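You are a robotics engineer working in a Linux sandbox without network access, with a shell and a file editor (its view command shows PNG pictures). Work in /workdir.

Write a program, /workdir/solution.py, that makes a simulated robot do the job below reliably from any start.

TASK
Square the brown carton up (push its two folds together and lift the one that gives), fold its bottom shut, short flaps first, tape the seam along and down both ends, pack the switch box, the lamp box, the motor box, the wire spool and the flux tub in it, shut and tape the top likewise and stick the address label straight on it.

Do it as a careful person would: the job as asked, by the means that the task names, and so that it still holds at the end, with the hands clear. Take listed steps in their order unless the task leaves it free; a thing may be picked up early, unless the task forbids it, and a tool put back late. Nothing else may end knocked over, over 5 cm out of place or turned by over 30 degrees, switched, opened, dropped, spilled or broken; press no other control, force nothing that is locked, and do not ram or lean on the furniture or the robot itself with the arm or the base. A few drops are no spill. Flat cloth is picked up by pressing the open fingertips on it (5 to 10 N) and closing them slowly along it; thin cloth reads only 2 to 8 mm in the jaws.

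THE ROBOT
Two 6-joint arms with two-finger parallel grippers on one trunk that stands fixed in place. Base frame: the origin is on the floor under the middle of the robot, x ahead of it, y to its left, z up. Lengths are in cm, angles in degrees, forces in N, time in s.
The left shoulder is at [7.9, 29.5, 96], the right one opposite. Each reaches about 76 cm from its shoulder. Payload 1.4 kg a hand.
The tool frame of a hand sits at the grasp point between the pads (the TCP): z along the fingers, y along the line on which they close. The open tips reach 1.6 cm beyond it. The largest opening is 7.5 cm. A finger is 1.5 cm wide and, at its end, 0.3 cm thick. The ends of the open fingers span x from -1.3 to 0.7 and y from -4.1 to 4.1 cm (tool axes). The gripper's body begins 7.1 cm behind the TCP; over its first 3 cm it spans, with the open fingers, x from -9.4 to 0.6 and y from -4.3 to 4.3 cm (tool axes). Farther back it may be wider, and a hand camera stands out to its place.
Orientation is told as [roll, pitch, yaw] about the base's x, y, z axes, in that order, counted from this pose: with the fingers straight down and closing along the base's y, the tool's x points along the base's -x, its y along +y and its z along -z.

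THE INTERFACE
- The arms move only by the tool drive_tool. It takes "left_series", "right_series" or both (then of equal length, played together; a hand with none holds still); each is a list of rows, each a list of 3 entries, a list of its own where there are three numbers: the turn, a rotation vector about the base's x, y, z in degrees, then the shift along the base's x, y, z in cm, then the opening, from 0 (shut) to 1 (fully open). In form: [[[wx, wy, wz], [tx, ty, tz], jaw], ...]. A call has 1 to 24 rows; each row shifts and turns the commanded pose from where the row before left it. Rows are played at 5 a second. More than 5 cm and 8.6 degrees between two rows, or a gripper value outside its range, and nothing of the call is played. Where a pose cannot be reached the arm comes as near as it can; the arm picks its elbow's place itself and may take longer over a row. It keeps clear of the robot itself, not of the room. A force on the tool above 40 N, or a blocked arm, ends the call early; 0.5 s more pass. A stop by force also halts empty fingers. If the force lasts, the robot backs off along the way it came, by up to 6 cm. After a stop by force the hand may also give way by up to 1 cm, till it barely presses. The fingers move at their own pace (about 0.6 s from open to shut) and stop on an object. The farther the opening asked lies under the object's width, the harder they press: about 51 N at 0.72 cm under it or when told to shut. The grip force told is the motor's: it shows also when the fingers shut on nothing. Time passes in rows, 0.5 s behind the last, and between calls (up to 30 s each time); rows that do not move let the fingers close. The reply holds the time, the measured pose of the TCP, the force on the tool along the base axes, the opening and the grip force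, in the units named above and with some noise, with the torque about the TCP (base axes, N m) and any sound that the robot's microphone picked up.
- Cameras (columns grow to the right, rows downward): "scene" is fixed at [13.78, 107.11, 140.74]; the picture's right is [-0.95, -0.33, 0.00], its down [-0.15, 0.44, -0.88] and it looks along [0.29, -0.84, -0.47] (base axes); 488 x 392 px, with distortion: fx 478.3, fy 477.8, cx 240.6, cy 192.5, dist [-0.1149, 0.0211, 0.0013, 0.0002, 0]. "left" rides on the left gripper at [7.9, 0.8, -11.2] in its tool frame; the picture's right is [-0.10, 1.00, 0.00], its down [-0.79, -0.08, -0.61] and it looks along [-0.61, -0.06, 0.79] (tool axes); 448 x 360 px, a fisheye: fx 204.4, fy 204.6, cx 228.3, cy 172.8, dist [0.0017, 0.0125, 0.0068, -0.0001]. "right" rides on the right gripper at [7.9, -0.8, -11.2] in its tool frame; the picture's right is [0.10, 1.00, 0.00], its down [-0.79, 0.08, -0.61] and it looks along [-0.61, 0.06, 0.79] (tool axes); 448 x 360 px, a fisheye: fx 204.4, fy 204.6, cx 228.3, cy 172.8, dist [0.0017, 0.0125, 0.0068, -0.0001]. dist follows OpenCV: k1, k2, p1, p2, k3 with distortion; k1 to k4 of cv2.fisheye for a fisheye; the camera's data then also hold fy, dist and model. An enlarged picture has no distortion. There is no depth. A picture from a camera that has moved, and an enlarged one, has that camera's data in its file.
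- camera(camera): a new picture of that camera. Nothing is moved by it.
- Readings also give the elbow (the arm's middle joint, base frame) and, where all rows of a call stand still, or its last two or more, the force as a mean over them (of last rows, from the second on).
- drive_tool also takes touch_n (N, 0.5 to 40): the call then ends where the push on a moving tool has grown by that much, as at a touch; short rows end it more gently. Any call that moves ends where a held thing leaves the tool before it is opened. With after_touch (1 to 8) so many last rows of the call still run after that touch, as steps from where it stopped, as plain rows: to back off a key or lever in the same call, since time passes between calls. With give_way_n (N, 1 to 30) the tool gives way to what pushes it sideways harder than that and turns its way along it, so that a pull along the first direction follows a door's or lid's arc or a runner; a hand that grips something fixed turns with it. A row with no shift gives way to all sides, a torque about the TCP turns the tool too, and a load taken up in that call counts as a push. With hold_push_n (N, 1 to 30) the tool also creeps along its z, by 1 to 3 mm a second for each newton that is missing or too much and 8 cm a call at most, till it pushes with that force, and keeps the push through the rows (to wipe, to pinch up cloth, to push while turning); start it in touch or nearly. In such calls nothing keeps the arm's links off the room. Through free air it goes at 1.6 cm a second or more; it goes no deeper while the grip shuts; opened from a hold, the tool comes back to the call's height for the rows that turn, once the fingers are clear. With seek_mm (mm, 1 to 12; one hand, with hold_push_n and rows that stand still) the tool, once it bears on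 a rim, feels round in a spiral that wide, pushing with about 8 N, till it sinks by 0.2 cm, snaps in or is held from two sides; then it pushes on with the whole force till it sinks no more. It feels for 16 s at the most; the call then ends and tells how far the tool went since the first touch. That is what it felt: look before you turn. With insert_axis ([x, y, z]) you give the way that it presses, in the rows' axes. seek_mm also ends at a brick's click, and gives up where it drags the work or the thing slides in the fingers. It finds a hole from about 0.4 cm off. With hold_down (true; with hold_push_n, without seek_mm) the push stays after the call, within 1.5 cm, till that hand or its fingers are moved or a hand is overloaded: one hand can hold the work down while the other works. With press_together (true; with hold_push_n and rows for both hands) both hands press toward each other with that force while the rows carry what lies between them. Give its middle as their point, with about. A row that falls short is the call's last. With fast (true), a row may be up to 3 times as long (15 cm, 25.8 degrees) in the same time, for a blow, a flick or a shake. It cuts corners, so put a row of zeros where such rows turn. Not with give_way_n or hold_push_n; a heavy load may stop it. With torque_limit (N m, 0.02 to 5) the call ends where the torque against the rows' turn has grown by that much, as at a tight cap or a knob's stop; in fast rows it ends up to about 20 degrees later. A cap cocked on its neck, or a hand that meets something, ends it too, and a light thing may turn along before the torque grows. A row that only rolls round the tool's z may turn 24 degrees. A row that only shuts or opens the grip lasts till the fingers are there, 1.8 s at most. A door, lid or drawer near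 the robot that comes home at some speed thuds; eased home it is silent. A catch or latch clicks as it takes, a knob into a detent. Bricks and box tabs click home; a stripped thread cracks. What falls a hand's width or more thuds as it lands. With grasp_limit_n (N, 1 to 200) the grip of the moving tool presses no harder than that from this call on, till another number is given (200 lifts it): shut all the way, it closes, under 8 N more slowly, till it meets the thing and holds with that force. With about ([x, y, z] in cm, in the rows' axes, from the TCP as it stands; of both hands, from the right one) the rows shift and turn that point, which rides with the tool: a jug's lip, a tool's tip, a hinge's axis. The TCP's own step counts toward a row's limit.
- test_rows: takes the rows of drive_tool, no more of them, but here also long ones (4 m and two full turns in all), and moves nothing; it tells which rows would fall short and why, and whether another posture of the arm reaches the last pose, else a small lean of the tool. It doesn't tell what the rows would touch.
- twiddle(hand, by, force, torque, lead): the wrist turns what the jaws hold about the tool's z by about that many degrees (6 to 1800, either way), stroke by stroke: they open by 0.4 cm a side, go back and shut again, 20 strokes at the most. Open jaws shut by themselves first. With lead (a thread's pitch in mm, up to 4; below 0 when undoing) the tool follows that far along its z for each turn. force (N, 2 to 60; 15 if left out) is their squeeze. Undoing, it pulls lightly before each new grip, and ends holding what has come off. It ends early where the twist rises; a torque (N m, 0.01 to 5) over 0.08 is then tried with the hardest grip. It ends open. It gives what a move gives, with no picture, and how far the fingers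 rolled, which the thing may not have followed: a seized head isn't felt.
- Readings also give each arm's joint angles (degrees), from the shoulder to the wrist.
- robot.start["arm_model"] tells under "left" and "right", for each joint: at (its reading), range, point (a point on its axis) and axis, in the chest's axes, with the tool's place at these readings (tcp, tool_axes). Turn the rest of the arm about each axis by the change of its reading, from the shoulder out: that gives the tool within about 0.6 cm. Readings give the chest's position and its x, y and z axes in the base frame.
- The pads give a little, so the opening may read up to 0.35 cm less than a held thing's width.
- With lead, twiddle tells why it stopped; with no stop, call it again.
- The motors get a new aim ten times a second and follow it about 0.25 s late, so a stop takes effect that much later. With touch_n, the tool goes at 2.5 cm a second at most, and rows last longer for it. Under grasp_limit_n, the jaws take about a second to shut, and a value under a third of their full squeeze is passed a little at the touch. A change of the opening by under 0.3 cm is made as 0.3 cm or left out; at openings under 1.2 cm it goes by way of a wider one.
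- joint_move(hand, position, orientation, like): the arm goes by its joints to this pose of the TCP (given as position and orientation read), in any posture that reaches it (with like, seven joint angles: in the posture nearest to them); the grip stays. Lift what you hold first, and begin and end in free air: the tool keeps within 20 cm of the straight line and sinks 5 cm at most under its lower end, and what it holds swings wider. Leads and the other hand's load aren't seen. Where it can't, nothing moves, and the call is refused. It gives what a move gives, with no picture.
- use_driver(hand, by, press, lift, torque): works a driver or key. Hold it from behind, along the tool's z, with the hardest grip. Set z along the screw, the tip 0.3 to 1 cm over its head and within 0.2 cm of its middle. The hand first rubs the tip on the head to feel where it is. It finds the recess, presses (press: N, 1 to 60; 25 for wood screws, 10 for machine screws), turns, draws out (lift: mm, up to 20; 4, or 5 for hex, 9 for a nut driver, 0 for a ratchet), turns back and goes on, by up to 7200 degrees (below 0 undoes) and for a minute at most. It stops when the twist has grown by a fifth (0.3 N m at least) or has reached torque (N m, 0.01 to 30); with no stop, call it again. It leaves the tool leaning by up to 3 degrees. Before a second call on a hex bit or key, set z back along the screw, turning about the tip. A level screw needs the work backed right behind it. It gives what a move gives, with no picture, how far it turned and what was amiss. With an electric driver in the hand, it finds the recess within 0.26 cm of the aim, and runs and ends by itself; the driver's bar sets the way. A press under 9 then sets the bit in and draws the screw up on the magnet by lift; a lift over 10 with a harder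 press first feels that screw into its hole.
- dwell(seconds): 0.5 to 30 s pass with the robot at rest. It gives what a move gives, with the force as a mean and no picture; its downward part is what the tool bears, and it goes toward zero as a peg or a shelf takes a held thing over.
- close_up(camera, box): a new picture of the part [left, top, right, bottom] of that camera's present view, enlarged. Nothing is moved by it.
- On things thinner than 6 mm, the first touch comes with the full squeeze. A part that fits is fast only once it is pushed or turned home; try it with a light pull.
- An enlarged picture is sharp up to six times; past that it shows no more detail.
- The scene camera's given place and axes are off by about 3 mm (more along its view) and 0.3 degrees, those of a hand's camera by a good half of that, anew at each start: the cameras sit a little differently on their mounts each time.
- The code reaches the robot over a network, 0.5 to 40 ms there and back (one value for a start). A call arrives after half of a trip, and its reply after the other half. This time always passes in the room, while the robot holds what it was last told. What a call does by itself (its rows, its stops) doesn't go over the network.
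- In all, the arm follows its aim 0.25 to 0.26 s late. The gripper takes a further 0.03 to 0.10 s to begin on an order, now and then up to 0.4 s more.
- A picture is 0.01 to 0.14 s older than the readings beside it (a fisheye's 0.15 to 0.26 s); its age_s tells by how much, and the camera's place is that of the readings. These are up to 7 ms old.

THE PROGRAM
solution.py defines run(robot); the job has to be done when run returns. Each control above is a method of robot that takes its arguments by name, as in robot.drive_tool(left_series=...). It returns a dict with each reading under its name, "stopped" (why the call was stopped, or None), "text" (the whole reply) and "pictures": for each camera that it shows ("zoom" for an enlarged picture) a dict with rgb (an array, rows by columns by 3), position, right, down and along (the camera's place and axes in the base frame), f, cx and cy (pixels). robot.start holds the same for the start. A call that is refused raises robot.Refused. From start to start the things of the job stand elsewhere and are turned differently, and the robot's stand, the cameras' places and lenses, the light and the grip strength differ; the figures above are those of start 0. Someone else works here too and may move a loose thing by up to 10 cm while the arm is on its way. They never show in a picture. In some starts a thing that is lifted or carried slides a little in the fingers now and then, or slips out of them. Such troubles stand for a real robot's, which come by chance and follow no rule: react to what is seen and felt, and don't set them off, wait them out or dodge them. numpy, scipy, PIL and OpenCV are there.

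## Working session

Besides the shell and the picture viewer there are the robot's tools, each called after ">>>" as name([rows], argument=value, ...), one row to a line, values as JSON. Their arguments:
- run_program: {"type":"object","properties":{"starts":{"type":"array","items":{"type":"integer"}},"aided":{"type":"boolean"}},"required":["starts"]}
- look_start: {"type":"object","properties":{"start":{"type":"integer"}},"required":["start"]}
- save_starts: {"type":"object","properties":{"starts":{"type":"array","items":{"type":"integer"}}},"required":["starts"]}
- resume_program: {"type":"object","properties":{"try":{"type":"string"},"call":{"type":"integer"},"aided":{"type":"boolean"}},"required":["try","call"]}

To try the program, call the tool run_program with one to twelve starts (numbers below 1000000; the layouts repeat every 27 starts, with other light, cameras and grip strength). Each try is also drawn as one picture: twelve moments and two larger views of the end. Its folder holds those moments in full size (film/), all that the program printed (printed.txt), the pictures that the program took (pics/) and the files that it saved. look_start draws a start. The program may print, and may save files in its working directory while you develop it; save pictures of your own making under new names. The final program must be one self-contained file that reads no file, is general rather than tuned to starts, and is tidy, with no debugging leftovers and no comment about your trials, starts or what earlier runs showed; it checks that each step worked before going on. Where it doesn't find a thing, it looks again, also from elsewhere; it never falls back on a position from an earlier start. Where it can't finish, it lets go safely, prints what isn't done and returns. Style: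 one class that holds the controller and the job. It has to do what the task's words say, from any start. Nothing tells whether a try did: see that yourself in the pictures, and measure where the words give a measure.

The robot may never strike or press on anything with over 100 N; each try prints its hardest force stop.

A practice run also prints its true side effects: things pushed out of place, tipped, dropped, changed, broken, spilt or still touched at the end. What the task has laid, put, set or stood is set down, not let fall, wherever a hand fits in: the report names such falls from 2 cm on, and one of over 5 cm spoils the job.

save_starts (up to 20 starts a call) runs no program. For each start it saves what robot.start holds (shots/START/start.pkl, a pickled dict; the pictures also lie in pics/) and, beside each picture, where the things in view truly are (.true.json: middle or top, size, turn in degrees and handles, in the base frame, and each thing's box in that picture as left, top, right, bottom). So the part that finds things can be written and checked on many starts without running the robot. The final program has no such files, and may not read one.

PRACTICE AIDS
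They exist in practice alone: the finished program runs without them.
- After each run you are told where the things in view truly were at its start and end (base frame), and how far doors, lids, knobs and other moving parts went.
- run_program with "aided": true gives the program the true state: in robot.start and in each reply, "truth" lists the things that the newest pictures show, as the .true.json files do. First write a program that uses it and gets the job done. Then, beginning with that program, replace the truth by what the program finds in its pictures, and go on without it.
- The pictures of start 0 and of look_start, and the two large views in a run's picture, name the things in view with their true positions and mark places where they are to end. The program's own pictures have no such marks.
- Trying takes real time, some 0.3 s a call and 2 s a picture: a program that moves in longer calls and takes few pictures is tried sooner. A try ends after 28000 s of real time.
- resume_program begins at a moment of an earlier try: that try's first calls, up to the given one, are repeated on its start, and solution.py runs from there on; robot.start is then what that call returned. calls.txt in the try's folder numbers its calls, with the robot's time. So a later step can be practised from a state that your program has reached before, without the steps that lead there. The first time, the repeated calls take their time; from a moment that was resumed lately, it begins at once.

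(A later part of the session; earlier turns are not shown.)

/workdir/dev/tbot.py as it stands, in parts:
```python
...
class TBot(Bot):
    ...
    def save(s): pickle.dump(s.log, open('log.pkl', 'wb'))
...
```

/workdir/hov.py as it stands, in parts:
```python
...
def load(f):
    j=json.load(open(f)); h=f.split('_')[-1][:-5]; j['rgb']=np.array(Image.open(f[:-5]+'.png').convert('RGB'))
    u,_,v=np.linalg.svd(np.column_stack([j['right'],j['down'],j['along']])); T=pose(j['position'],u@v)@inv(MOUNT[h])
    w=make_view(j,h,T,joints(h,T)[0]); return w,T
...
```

View /workdir/runs/135_start48623/film.png

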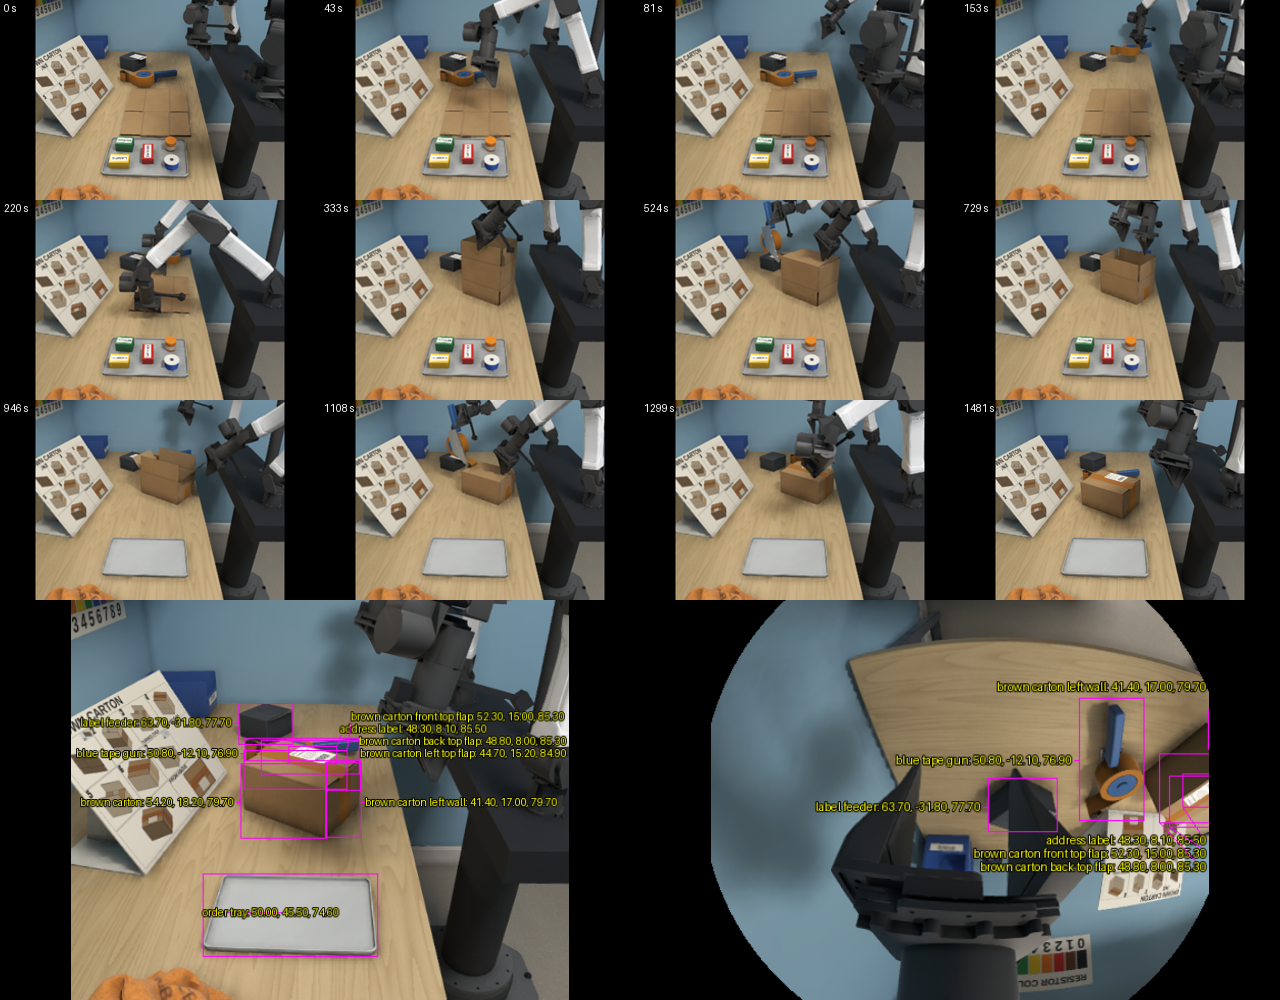

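```bash
cd /workdir && sed -n '1075,1135p;1281,1329p;1859,1946p' final.py; tail -52 runs/135_start48623/calls.txt | tr '\n' ';'
```

```text
    def arrive(self, hand, T, step=1.5):
        """Moves straight to T and takes up what the soft joints lack."""
        self.drive({hand: T}, step)
        for _ in range(2):
            off, twist = (T - self.tool(hand))[:3, 3], rvec(T @ inv(self.tool(hand)))
            if norm(off) < .2 and norm(twist) < 1:
                break
            A = self.aim[hand]
            self.play({hand: [pose(A[:3, 3] + np.clip(off, -1, 1), rmat(np.clip(twist, -4, 4)) @ A[:3, :3])]}, step)

    def swing(self, hand, way, aim=lambda T: T, step=4.5):
        """Moves through these joint angles, with an eye on a carried gun, and lets the wrist come to rest."""
        poses = [tool_at(hand, q) for a, b in zip(way, way[1:]) for q in between(a, b, 1)]
        kept = poses[:1]
        for T, after in zip(poses[1:], poses[2:]):
            if norm((after - kept[-1])[:3, 3]) > .95 * step or norm(rvec(after @ inv(kept[-1]))) > 7.5:
                kept.append(T)
        kept = [aim(T) for T in kept + poses[-1:]]
        while hand == 'right' and self.grasp is not None and len(kept) > 6:
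            self.play({hand: kept[:5]}, step)
            kept = kept[5:]
            if swung_grasp(self.see(hand), self.tool(hand), self.grasp) is not None:
                raise RuntimeError('the tape gun has turned in the fingers')
        self.play({hand: kept}, step, 3)

    def travel(self, hand, T, jaw=None):
        """Moves to T round whatever is in the way."""
        if jaw is not None:
            self.jaw[hand] = jaw
        balls, boxes, other = self.balls(hand, max(self.width(hand), 7.5 * self.jaw[hand])), self.room(), self.arm(OTHER[hand])
        goal, margin = self.reach(hand, T)
        for room in (2.5, 1.2):
            way = margin > -3 and route(self.posture(hand), goal, lambda Q: clearance(hand, Q, balls, boxes, other), room)
            if way:
                self.swing(hand, way, lambda T: reading_for(hand, self.bearing(hand, T), self.error[hand]), 3 if len(self.load[hand]) else 4.5)
                if hand in self.adrift:
                    self.settle(hand, self.aim[hand])
                return
        raise RuntimeError('no way is free for the %s hand' % hand)

    def retire(self, *hands):
        for hand in hands or HANDS:
            self.travel(hand, tool_at(hand, REST))

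    def bearing(self, hand, T, push=0 * Z):
        """The aim for T that makes up for the weight of a held gun and for its roller's push."""
        if hand == 'left' or self.grasp is None:
            return T
        G = T @ inv(self.grasp)
        return loaded(hand, T, (Z * GUN_WEIGHT, G[:3, 3]), (push, app(G, ROLLER)))

    def lead(self, contact, stages, push, low, high):
        """Leads both fingertips through contact(hand, stage), a tool pose and axes; where one trails, its push grows within bounds."""
        push, stages = dict.fromkeys(HANDS, np.array(push, float)), [np.broadcast_to(s, 2) for s in stages]
        for start, end in zip(stages, stages[1:]):
            ways = {hand: [contact(hand, s) for s in np.linspace(a, b, 4)[1:]] for hand, a, b in zip(HANDS, start, end)}
            self.drive({hand: [loaded(hand, T, (axes @ push[hand], app(T, TIP))) for T, axes in way] for hand, way in ways.items()}, 1)
            for hand, way in ways.items():
                T, axes = way[-1]
                push[hand] = np.clip(push[hand] + 1.6 * (app(T, TIP) - self.tip(hand)) @ axes, low, high)

    def take_gun(self, grasp):
        if self.grasp is not None:
            self.free_hand('right')
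        for attempt in range(4):
            G = flat(*place_of(self.find('tape gun', 'right'))) @ GUN_MIDDLE
            self.travel('right', shifted(G @ grasp, 7 * Z), .8)
            if not (self.still_there('tape gun', 'right') and self.come_down('tape gun', 'right', G @ grasp, attempt)):
                continue
            self.grip('right', 0, grasp_limit_n=200)
            if 1.8 < self.width('right') < 3.6:
                self.grasp = inv(G) @ self.tool('right')
                self.load['right'] = load_balls(inv(self.grasp), GUN_BALLS)
                del self.places['tape gun']
                self.drive({'right': self.bearing('right', shifted(G @ self.grasp, 5 * Z))}, 1.5)
                return self.check_gun()
            self.grip('right', .8)
            self.nudge('right', 7 * Z)
        raise RuntimeError('the tape gun cannot be grasped')

    def check_gun(self):
        """Sees how the gun sits in the fingers, since it may turn in them."""
        if self.width('right') < 1.5:
            raise RuntimeError('the tape gun is lost')
        view, T = self.see('right'), self.tool('right')
        swung = swung_grasp(view, T, self.grasp)
        self.grasp = fit_grasp(view, T, self.grasp if swung is None else swung)
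        self.load['right'] = load_balls(inv(self.grasp), GUN_BALLS)

    def put_gun(self, place):
        """Lays the gun down; if it hangs further than the hand can make up for, its head lands first."""
        def lying():
            return flat(*place_of(place)) @ GUN_MIDDLE @ leaning(self.grasp, min(lean_of(self.grasp), 42))

        self.travel('right', shifted(lying(), Z * max(5, .4 * lean_of(self.grasp) - 12)))
        self.check_gun()
        self.drive({'right': [self.bearing('right', shifted(lying(), .7 * Z)), lying()]}, 1)
        if (self.tool('right') - lying())[2, 3] > 2:
            raise RuntimeError('the tape gun does not come down')
        self.grip('right', .8)
        self.grasp, self.load['right'], self.places['tape gun'] = None, NO_LOAD, place
        self.nudge('right', 7 * Z)

    def clear_gun_away(self):
        """Lays the gun out of the carton's way, turned so that the hand can take it from the other side for taping."""
        self.take_gun(CARRYING_GRASP)
        self.put_gun(self.gun_spot)

    # ------------------------------------------------------------ opening the carton

    def put_gun_back(self):
        """Slides the carton off the gun's first place, if it stands on it, and lays the gun there."""
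        home, ways = placed_blocks(self.gun_home, THINGS['tape gun'].blocks + [block(-11, -1, -6.5, 3, 0, 6)]), np.arange(0, 18.)
        for room in (2.5, 1.2, .8):
            G = flat(*self.box.numbers[:3])
            lack = cramping(shifted(G, ways[:, None] * G[:3, 1]), [block(-10.85, 10.85, -7.85, 7.85, 0, 1)], home + self.things(), room)
            far = ways[np.argmin(lack + .02 * ways)]
            if not far:
                break
            self.slide_carton(self.box.numbers[:3] + np.r_[far * G[:2, 1], 0])
        self.retire('left')
        self.take_gun(CARRYING_GRASP)
        self.put_gun(self.gun_home)
        off = inv(self.gun_home) @ self.find('tape gun', 'right')
        if norm(off[:2, 3]) > 4 or abs(yaw_of(off)) > 20:
            raise RuntimeError('the tape gun is not back in its place')

    # ------------------------------------------------------------ the whole job

    def steps(self):
        shutting = [('folding the short flaps of the %s', self.fold_short_flaps), ('folding the long flaps of the %s', self.fold_long_flaps), ('taping the %s', self.tape)]
        return ([('finding the things', self.survey), ('clearing the gun away', self.clear_gun_away), ('squaring the carton', self.square_up),
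                 ('standing it bottom up', self.stand_up)] + [(text % 'bottom', step) for text, step in shutting]
                + [('tipping it over', self.lay_down), ('standing it upright', self.stand_up), ('opening its top', self.spread_short_flaps)]
                + [('packing the ' + name, lambda name=name: self.pack(name)) for name in SLOTS] + [(text % 'top', step) for text, step in shutting]
                + [('sticking the label on', self.stick_label), ('pressing it down', self.press_label), ('putting the gun back', self.put_gun_back),
                   ('taking the hands away', self.retire)])

    def rise(self, hand):
        """Lifts the hand straight up till its load is clear of everything."""
        ups = np.arange(2., 21)
        way = shifted(self.tool(hand), ups[:, None] * Z)
        Q, margin = self.reach(hand, way)
        gap = clearance(hand, Q, self.balls(hand), self.room())
        self.drive({hand: self.bearing(hand, way[np.argmax(np.minimum(gap, 3) - 9 * (margin < 0) - .02 * ups)])}, 1.5)

    def free_hand(self, hand):
        """After a mishap: sets down what the hand carries, or notes where it was lost, and takes the hand away."""
        self.call('dwell', seconds=.5)
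        self.settle(hand, self.bearing(hand, self.read(hand)))
        T, empty = self.tool(hand), self.jaw[hand] > 0 or self.width(hand) < 1.5
        if hand == 'right' and self.grasp is not None:
            if not empty:
                self.check_gun()
                self.rise(hand)
                return self.put_gun(self.gun_spot)
            self.places['tape gun'], self.grasp = flat(*place_of(T @ inv(self.grasp))), None
        elif hand == 'right' and self.label_grasp is not None:
            return self.nudge(hand, 6 * Z, .7)
        elif hand == 'left' and self.held:
            name, self.held, self.lost_at = self.held, None, flat(*place_of(T), TABLE + .2)
            if not empty:
                self.rise(hand)
                return self.put_in(name, np.degrees(np.arcsin(norm(T[:2, 2]))), self.width(hand))
        self.load[hand] = NO_LOAD
        self.grip(hand, max(self.jaw[hand], .35))
        self.drive({hand: shifted(T @ pose(-3 * Z), 2 * Z)}, 1.5)

    def let_go(self):
        for action in (self.free_hand, self.retire):
            for hand in HANDS:
                try:
                    action(hand)
                except Exception as trouble:
                    print('While letting go: %s.' % trouble)

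    def attempt(self, text, step):
        for again in range(4):
            try:
                if again and self.box and 'flat carton' not in self.places:
                    self.measure_carton((L, R, N, F) if self.box.numbers[4:].min() < 80 else (), 2)
                step()
                return True
            except Exception as trouble:
                print('Trouble in %s: %s.' % (text, trouble))
                self.let_go()
        return False

    def work(self):
        steps = self.steps()
        while steps and self.attempt(*steps[0]):
            steps.pop(0)
        print('Not done: %s.' % ', '.join(text for text, _ in steps) if steps else 'The carton is packed, taped and labelled.')


def run(robot):
    Packer(robot).work()
700 1385.8 s drive_tool;701 1385.8 s camera;702 1387.6 s drive_tool;703 1387.6 s camera;704 1388.7 s dwell;705 1389.4 s joint_move;706 1390.7 s drive_tool;707 1392.0 s drive_tool;708 1393.0 s dwell;709 1393.7 s joint_move;710 1395.0 s drive_tool;711 1396.4 s drive_tool;712 1401.8 s drive_tool;713 1402.9 s drive_tool;714 1405.9 s drive_tool;715 1411.4 s drive_tool;716 1413.2 s drive_tool;717 1413.2 s camera;718 1418.8 s drive_tool;719 1419.9 s drive_tool;720 1419.9 s camera;721 1430.9 s drive_tool;722 1432.6 s drive_tool;723 1435.9 s drive_tool;724 1435.9 s camera;725 1441.0 s drive_tool;726 1441.0 s camera;727 1444.2 s drive_tool;728 1444.2 s camera;729 1446.0 s drive_tool;730 1446.7 s drive_tool;731 1448.2 s drive_tool;732 1449.7 s drive_tool;733 1449.7 s camera;734 1451.8 s drive_tool;735 1451.8 s camera;736 1453.4 s drive_tool;737 1453.4 s camera;738 1455.0 s drive_tool;739 1455.0 s camera;740 1457.4 s drive_tool;741 1457.4 s camera;742 1460.0 s drive_tool;743 1461.3 s drive_tool;744 1462.0 s joint_move;745 1463.3 s drive_tool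;746 1469.0 s drive_tool;747 1470.3 s drive_tool;748 1470.3 s camera;749 1473.7 s drive_tool;750 1479.1 s drive_tool;751 1481.2 s drive_tool;
```

```bash
cd /workdir && python - <<'E'
import glob,json
from PIL import Image,ImageDraw
fs=sorted(glob.glob('runs/135_start48623/pics/*.json'),key=lambda f:int(f.split('/')[-1].split('_')[0]))[-20:]
W,H=270,217
M=Image.new('RGB',(W*5,H*4))
for i,f in enumerate(fs):
    j=json.load(open(f))
    im=Image.open(f[:-5]+'.png').convert('RGB').resize((W,H))
    ImageDraw.Draw(im).text((3,3),f.split('/')[-1][:-5]+' '+str([round(x) for x in j.get('position',[])]),fill='yellow')
    M.paste(im,(W*(i%5),H*(i//5)))
M.save('m.png')
E
sed -n '775,826p;1022,1074p' final.py; grep -n "CARRYING_GRASP\|^GUN_\|TAPING_GRASP" final.py | head -20
```

```text
def between(a, b, step):
    return np.linspace(a, b, int(norm((b - a) * JOINT_LEVERS) / step) + 2)[1:]


def route(start, goal, gap, room):
    """Joint angles that lead from start to goal with this much room, less only near the ends; or None."""
    ends = np.array([start, goal])
    tight = np.minimum(gap(ends), room) - .25

    def free(Q):
        return gap(Q) >= np.minimum((tight + .15 * norm((Q[:, None] - ends) * JOINT_LEVERS)).min(1), room)

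    def clear(a, b):
        Q = between(a, b, 1)
        return free(Q[::-4]).all() and free(Q).all()

    if clear(start, goal):
        return [start, goal]
    rng = np.random.default_rng(0)
    for count in (300, 800):
        along = start + (goal - start) * np.clip(rng.uniform(-.6, 1.6, (count, 1)), 0, 1)
        nodes = np.clip(along + rng.normal(size=(count, 6)) * rng.uniform(2, 30, (count, 1)), LIMITS[:, 0] + 7, LIMITS[:, 1] - 7)
        nodes = np.vstack([ends, nodes[free(nodes)]])
        cost, tried = norm((nodes[:, None] - nodes) * JOINT_LEVERS) ** 1.6 + 5, {}
        for _ in range(count // 2):
            before = dijkstra(cost, indices=1, return_predecessors=True)[1]
            way = [0]
            while way[-1] > 1 or len(way) == 1:
                way.append(before[way[-1]])
            if way[-1] < 0:
                break
            for leg in zip(way, way[1:]):
                if leg not in tried:
                    tried[leg] = clear(*nodes[list(leg)])
                if not tried[leg]:
                    cost[leg] = cost[leg[::-1]] = 0
            if all(tried[leg] for leg in zip(way, way[1:])):
                short = [0]
                while short[-1] < len(way) - 1:
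                    short.append(next(k for k in range(len(way) - 1, 0, -1) if k == short[-1] + 1 or clear(nodes[way[short[-1]]], nodes[way[k]])))
                return [nodes[way[k]] for k in short]
    return None


def cramping(T, blocks, boxes, room):
    """By how much these blocks, set down at each of the poses T, come nearer to the boxes than room."""
    P = app(T, np.vstack([app(B, oblong(-h[0], h[0], -h[1], h[1], 0, 2)[:, :3]) for B, h in blocks]) * [1, 1, 0] + .6 * Z)
    lack = np.maximum(room - np.array([box_gap(P, B, half) for B, half in boxes]), 0)
    return (lack.max(-1) + .1 * np.maximum(lack - room, 0).sum(-1)).sum(0)


def place_of(T):
    def play(self, goals, step, rest=0, shortfalls=4, **options):
        """Moves the hands in step through these poses, given as the arms read them."""
        track, owner = {hand: [self.aim[hand]] for hand in goals}, []
        for k in range(max(map(len, goals.values()))):
            legs = {hand: (track[hand][-1], way[min(k, len(way) - 1)]) for hand, way in goals.items()}
            size = max(max(norm(B[:3, 3] - A[:3, 3]) / step, norm(rvec(B @ inv(A))) / min(8, 3 + 1.5 * step)) for A, B in legs.values())
            n = int(size) + 1
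            owner += [k] * n
            for hand, (A, B) in legs.items():
                track[hand] += [blend(A, B, (i + 1) / n) for i in range(n)]
        owner += owner[-1:] * rest
        for first in range(0, len(owner), self.rows):
            part = {hand: (way + way[-1:] * rest)[first:first + self.rows + 1] for hand, way in track.items()}
            rows = {hand + '_series': [[rvec(B @ inv(A)).tolist(), (B - A)[:3, 3].tolist(), float(self.jaw[hand])] for A, B in zip(way, way[1:])]
                    for hand, way in part.items()}
            reply = self.call('drive_tool', **rows, **options)
            short = {hand: int(row) for hand, row in re.findall(r'(left|right) hand out of reach.*?row (\d+)', reply['text'])}
            if self.grasp is not None:
                # Under the gun's weight, the stretched arm may trail so far that it counts as blocked.
                short.update(('right', int(row)) for row in re.findall(r'row (\d+) \(right hand\): the arm was blocked', reply['stopped'] or ''))
            row = min(short.values(), default=self.rows)
            self.aim.update({hand: way[min(row, len(way) - 1)] for hand, way in part.items()})
            near = all(norm((self.read(hand) - self.aim[hand])[:3, 3]) < 4 + 9 * (hand == 'right' and self.grasp is not None) for hand in short)
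            for hand in set(short) | set(goals if reply['stopped'] else ()):
                self.settle(hand, self.bearing(hand, self.read(hand)))
            if short and shortfalls and near:
                done = owner[first + row - 1] + 1
                if done <= owner[-1]:
                    self.play({hand: way[min(done, len(way) - 1):] for hand, way in goals.items()}, step, rest, shortfalls - 1, **options)
                return
            if short or reply['stopped']:
                raise RuntimeError('an arm was stopped: %s' % (reply['stopped'] or 'out of reach'))

    def settle(self, hand, A):
        """Commands A outright, since a stop leaves the commanded pose unknown."""
        self.aim[hand] = A
        self.adrift.add(hand)
        angles = Rotation.from_matrix(A[:3, :3] @ DOWN).as_euler('xyz', degrees=True)
        with suppress(self.robot.Refused):
            if not self.call('joint_move', hand=hand, position=A[:3, 3].tolist(), orientation=angles.tolist(), like=self.now[hand + '_joint angles'])['stopped']:
                self.adrift.remove(hand)

    def drive(self, ways, step=3.0, rest=0):
        """Moves the hands in step through these true poses."""
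        self.play({hand: [reading_for(hand, T, self.error[hand]) for T in np.reshape(way, (-1, 4, 4))] for hand, way in ways.items()}, step, rest)

    def nudge(self, hand, shift, step=2.0):
        self.drive({hand: shifted(self.tool(hand), shift)}, step)

    def grip(self, hand, jaw, **options):
        self.jaw[hand] = jaw
        self.play({hand: [self.aim[hand]]}, 1, 3, **options)

855:GUN_MIDDLE = pose([0, 0, 2.9])
856:GUN_WEIGHT = 4.5
858:GUN_BALLS = np.array([(x, -1.7, 0, 1.8) for x in range(-14, 0, 3)] + [(*p[:3], 3.3) for p in circle(3.6, 1, 0, 2.4, 6)]
860:GUN_LINES = np.vstack([circle(3.6, 1, 5.45, r, n) for r, n in ((5.4, 50), (3.8, 50), (3.6, 50))] + [oblong(-15.35, -2.35, -2.8, -.6, 4.3, .3)])
861:GUN_BLUE = [grid(np.linspace(-15.3, -2.4, 14), [-2.8, -.6], [-1.4, 1.4]), circle(3.6, 1, 2.5, 3.6)[:, :3]]
862:CARRYING_GRASP = pose([-7.2, -1.72, -.5], zy(spin(1, 80) @ X, Y))
863:TAPING_GRASP = pose([-4.6, -1.72, -.5], zy(spin(1, 85) @ X, -Y))
1269:        Q, margin = self.reach('right', np.array([shifted(T @ GUN_MIDDLE @ grasp, Z * up) for up in (0, 7) for grasp in (CARRYING_GRASP, TAPING_GRASP)]))
1325:        self.take_gun(CARRYING_GRASP)
1607:        self.take_gun(TAPING_GRASP)
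1870:        self.take_gun(CARRYING_GRASP)
```

View /workdir/m.png

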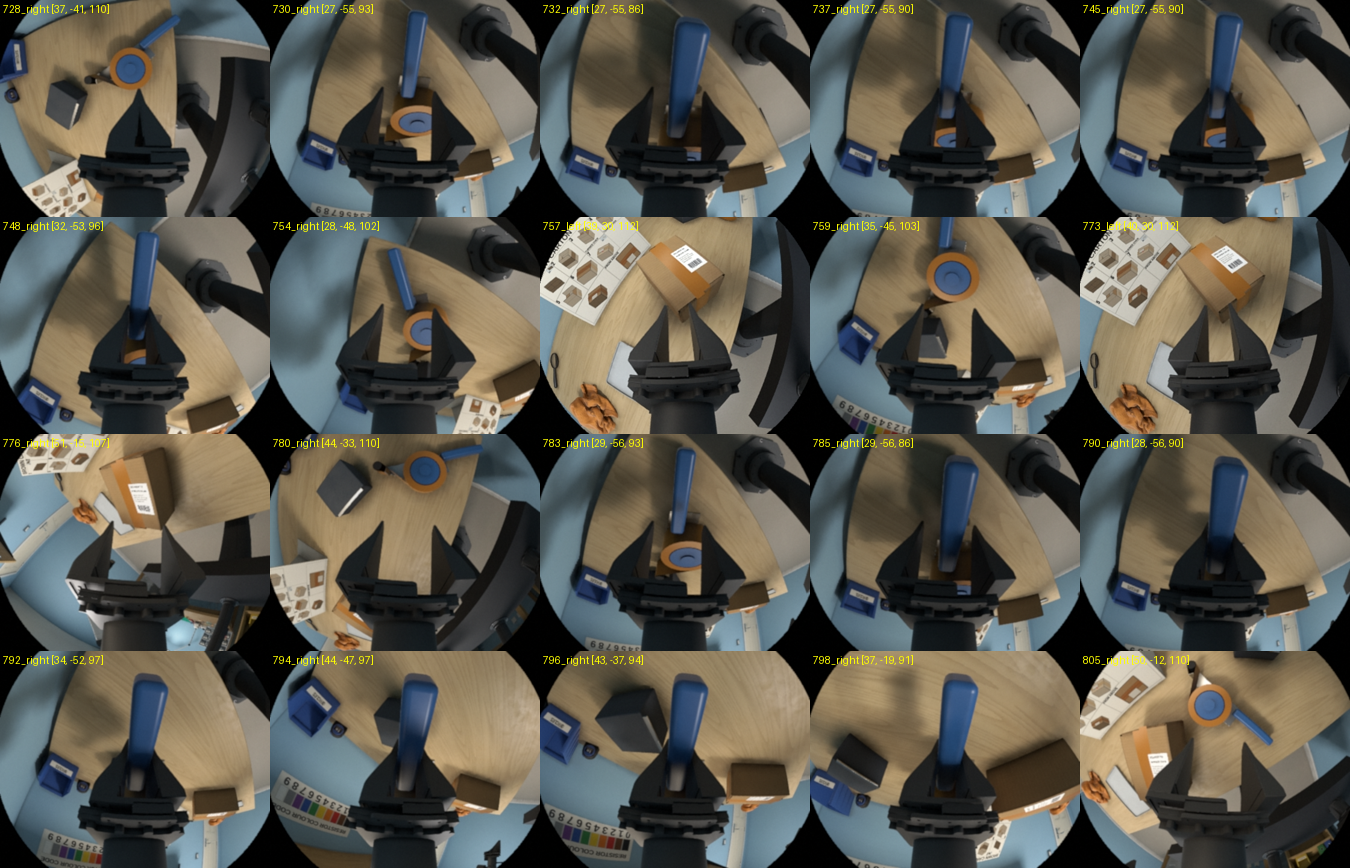

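```bash
cd /workdir && for d in runs/135_* runs/131_*; do echo $d $(stat -c %y $d/solution.py | cut -c12-19) $(stat -c %y $d/pics/$(ls $d/pics | head -1) | cut -c12-19) $(stat -c %y $d/printed.txt | cut -c12-19); done; cmp final.py solution.py && echo same
```

```text
runs/135_start43221 07:07:03 00:00:00 07:45:27
runs/135_start45922 07:06:25 00:00:00 07:45:15
runs/135_start48623 07:07:03 00:00:00 07:48:06
runs/135_start51320 07:07:03 00:00:00 07:49:44
runs/135_start54000 07:06:24 00:00:00 07:45:43
runs/135_start56708 07:07:00 00:00:00 07:47:52
runs/135_start59425 07:06:24 00:00:00 07:47:46
runs/135_start62107 07:06:24 00:00:00 07:46:37
runs/131_start21611 05:56:23 00:00:00 06:33:55
runs/131_start24312 05:56:24 00:00:00 06:31:53
runs/131_start27013 05:56:24 00:00:00 06:31:53
runs/131_start29715 05:57:05 00:00:00 06:33:41
runs/131_start32416 05:56:23 00:00:00 06:33:06
runs/131_start35117 05:57:05 00:00:00 06:34:21
runs/131_start37819 05:57:03 00:00:00 06:32:47
runs/131_start40520 05:57:04 00:00:00 06:23:50
same
```

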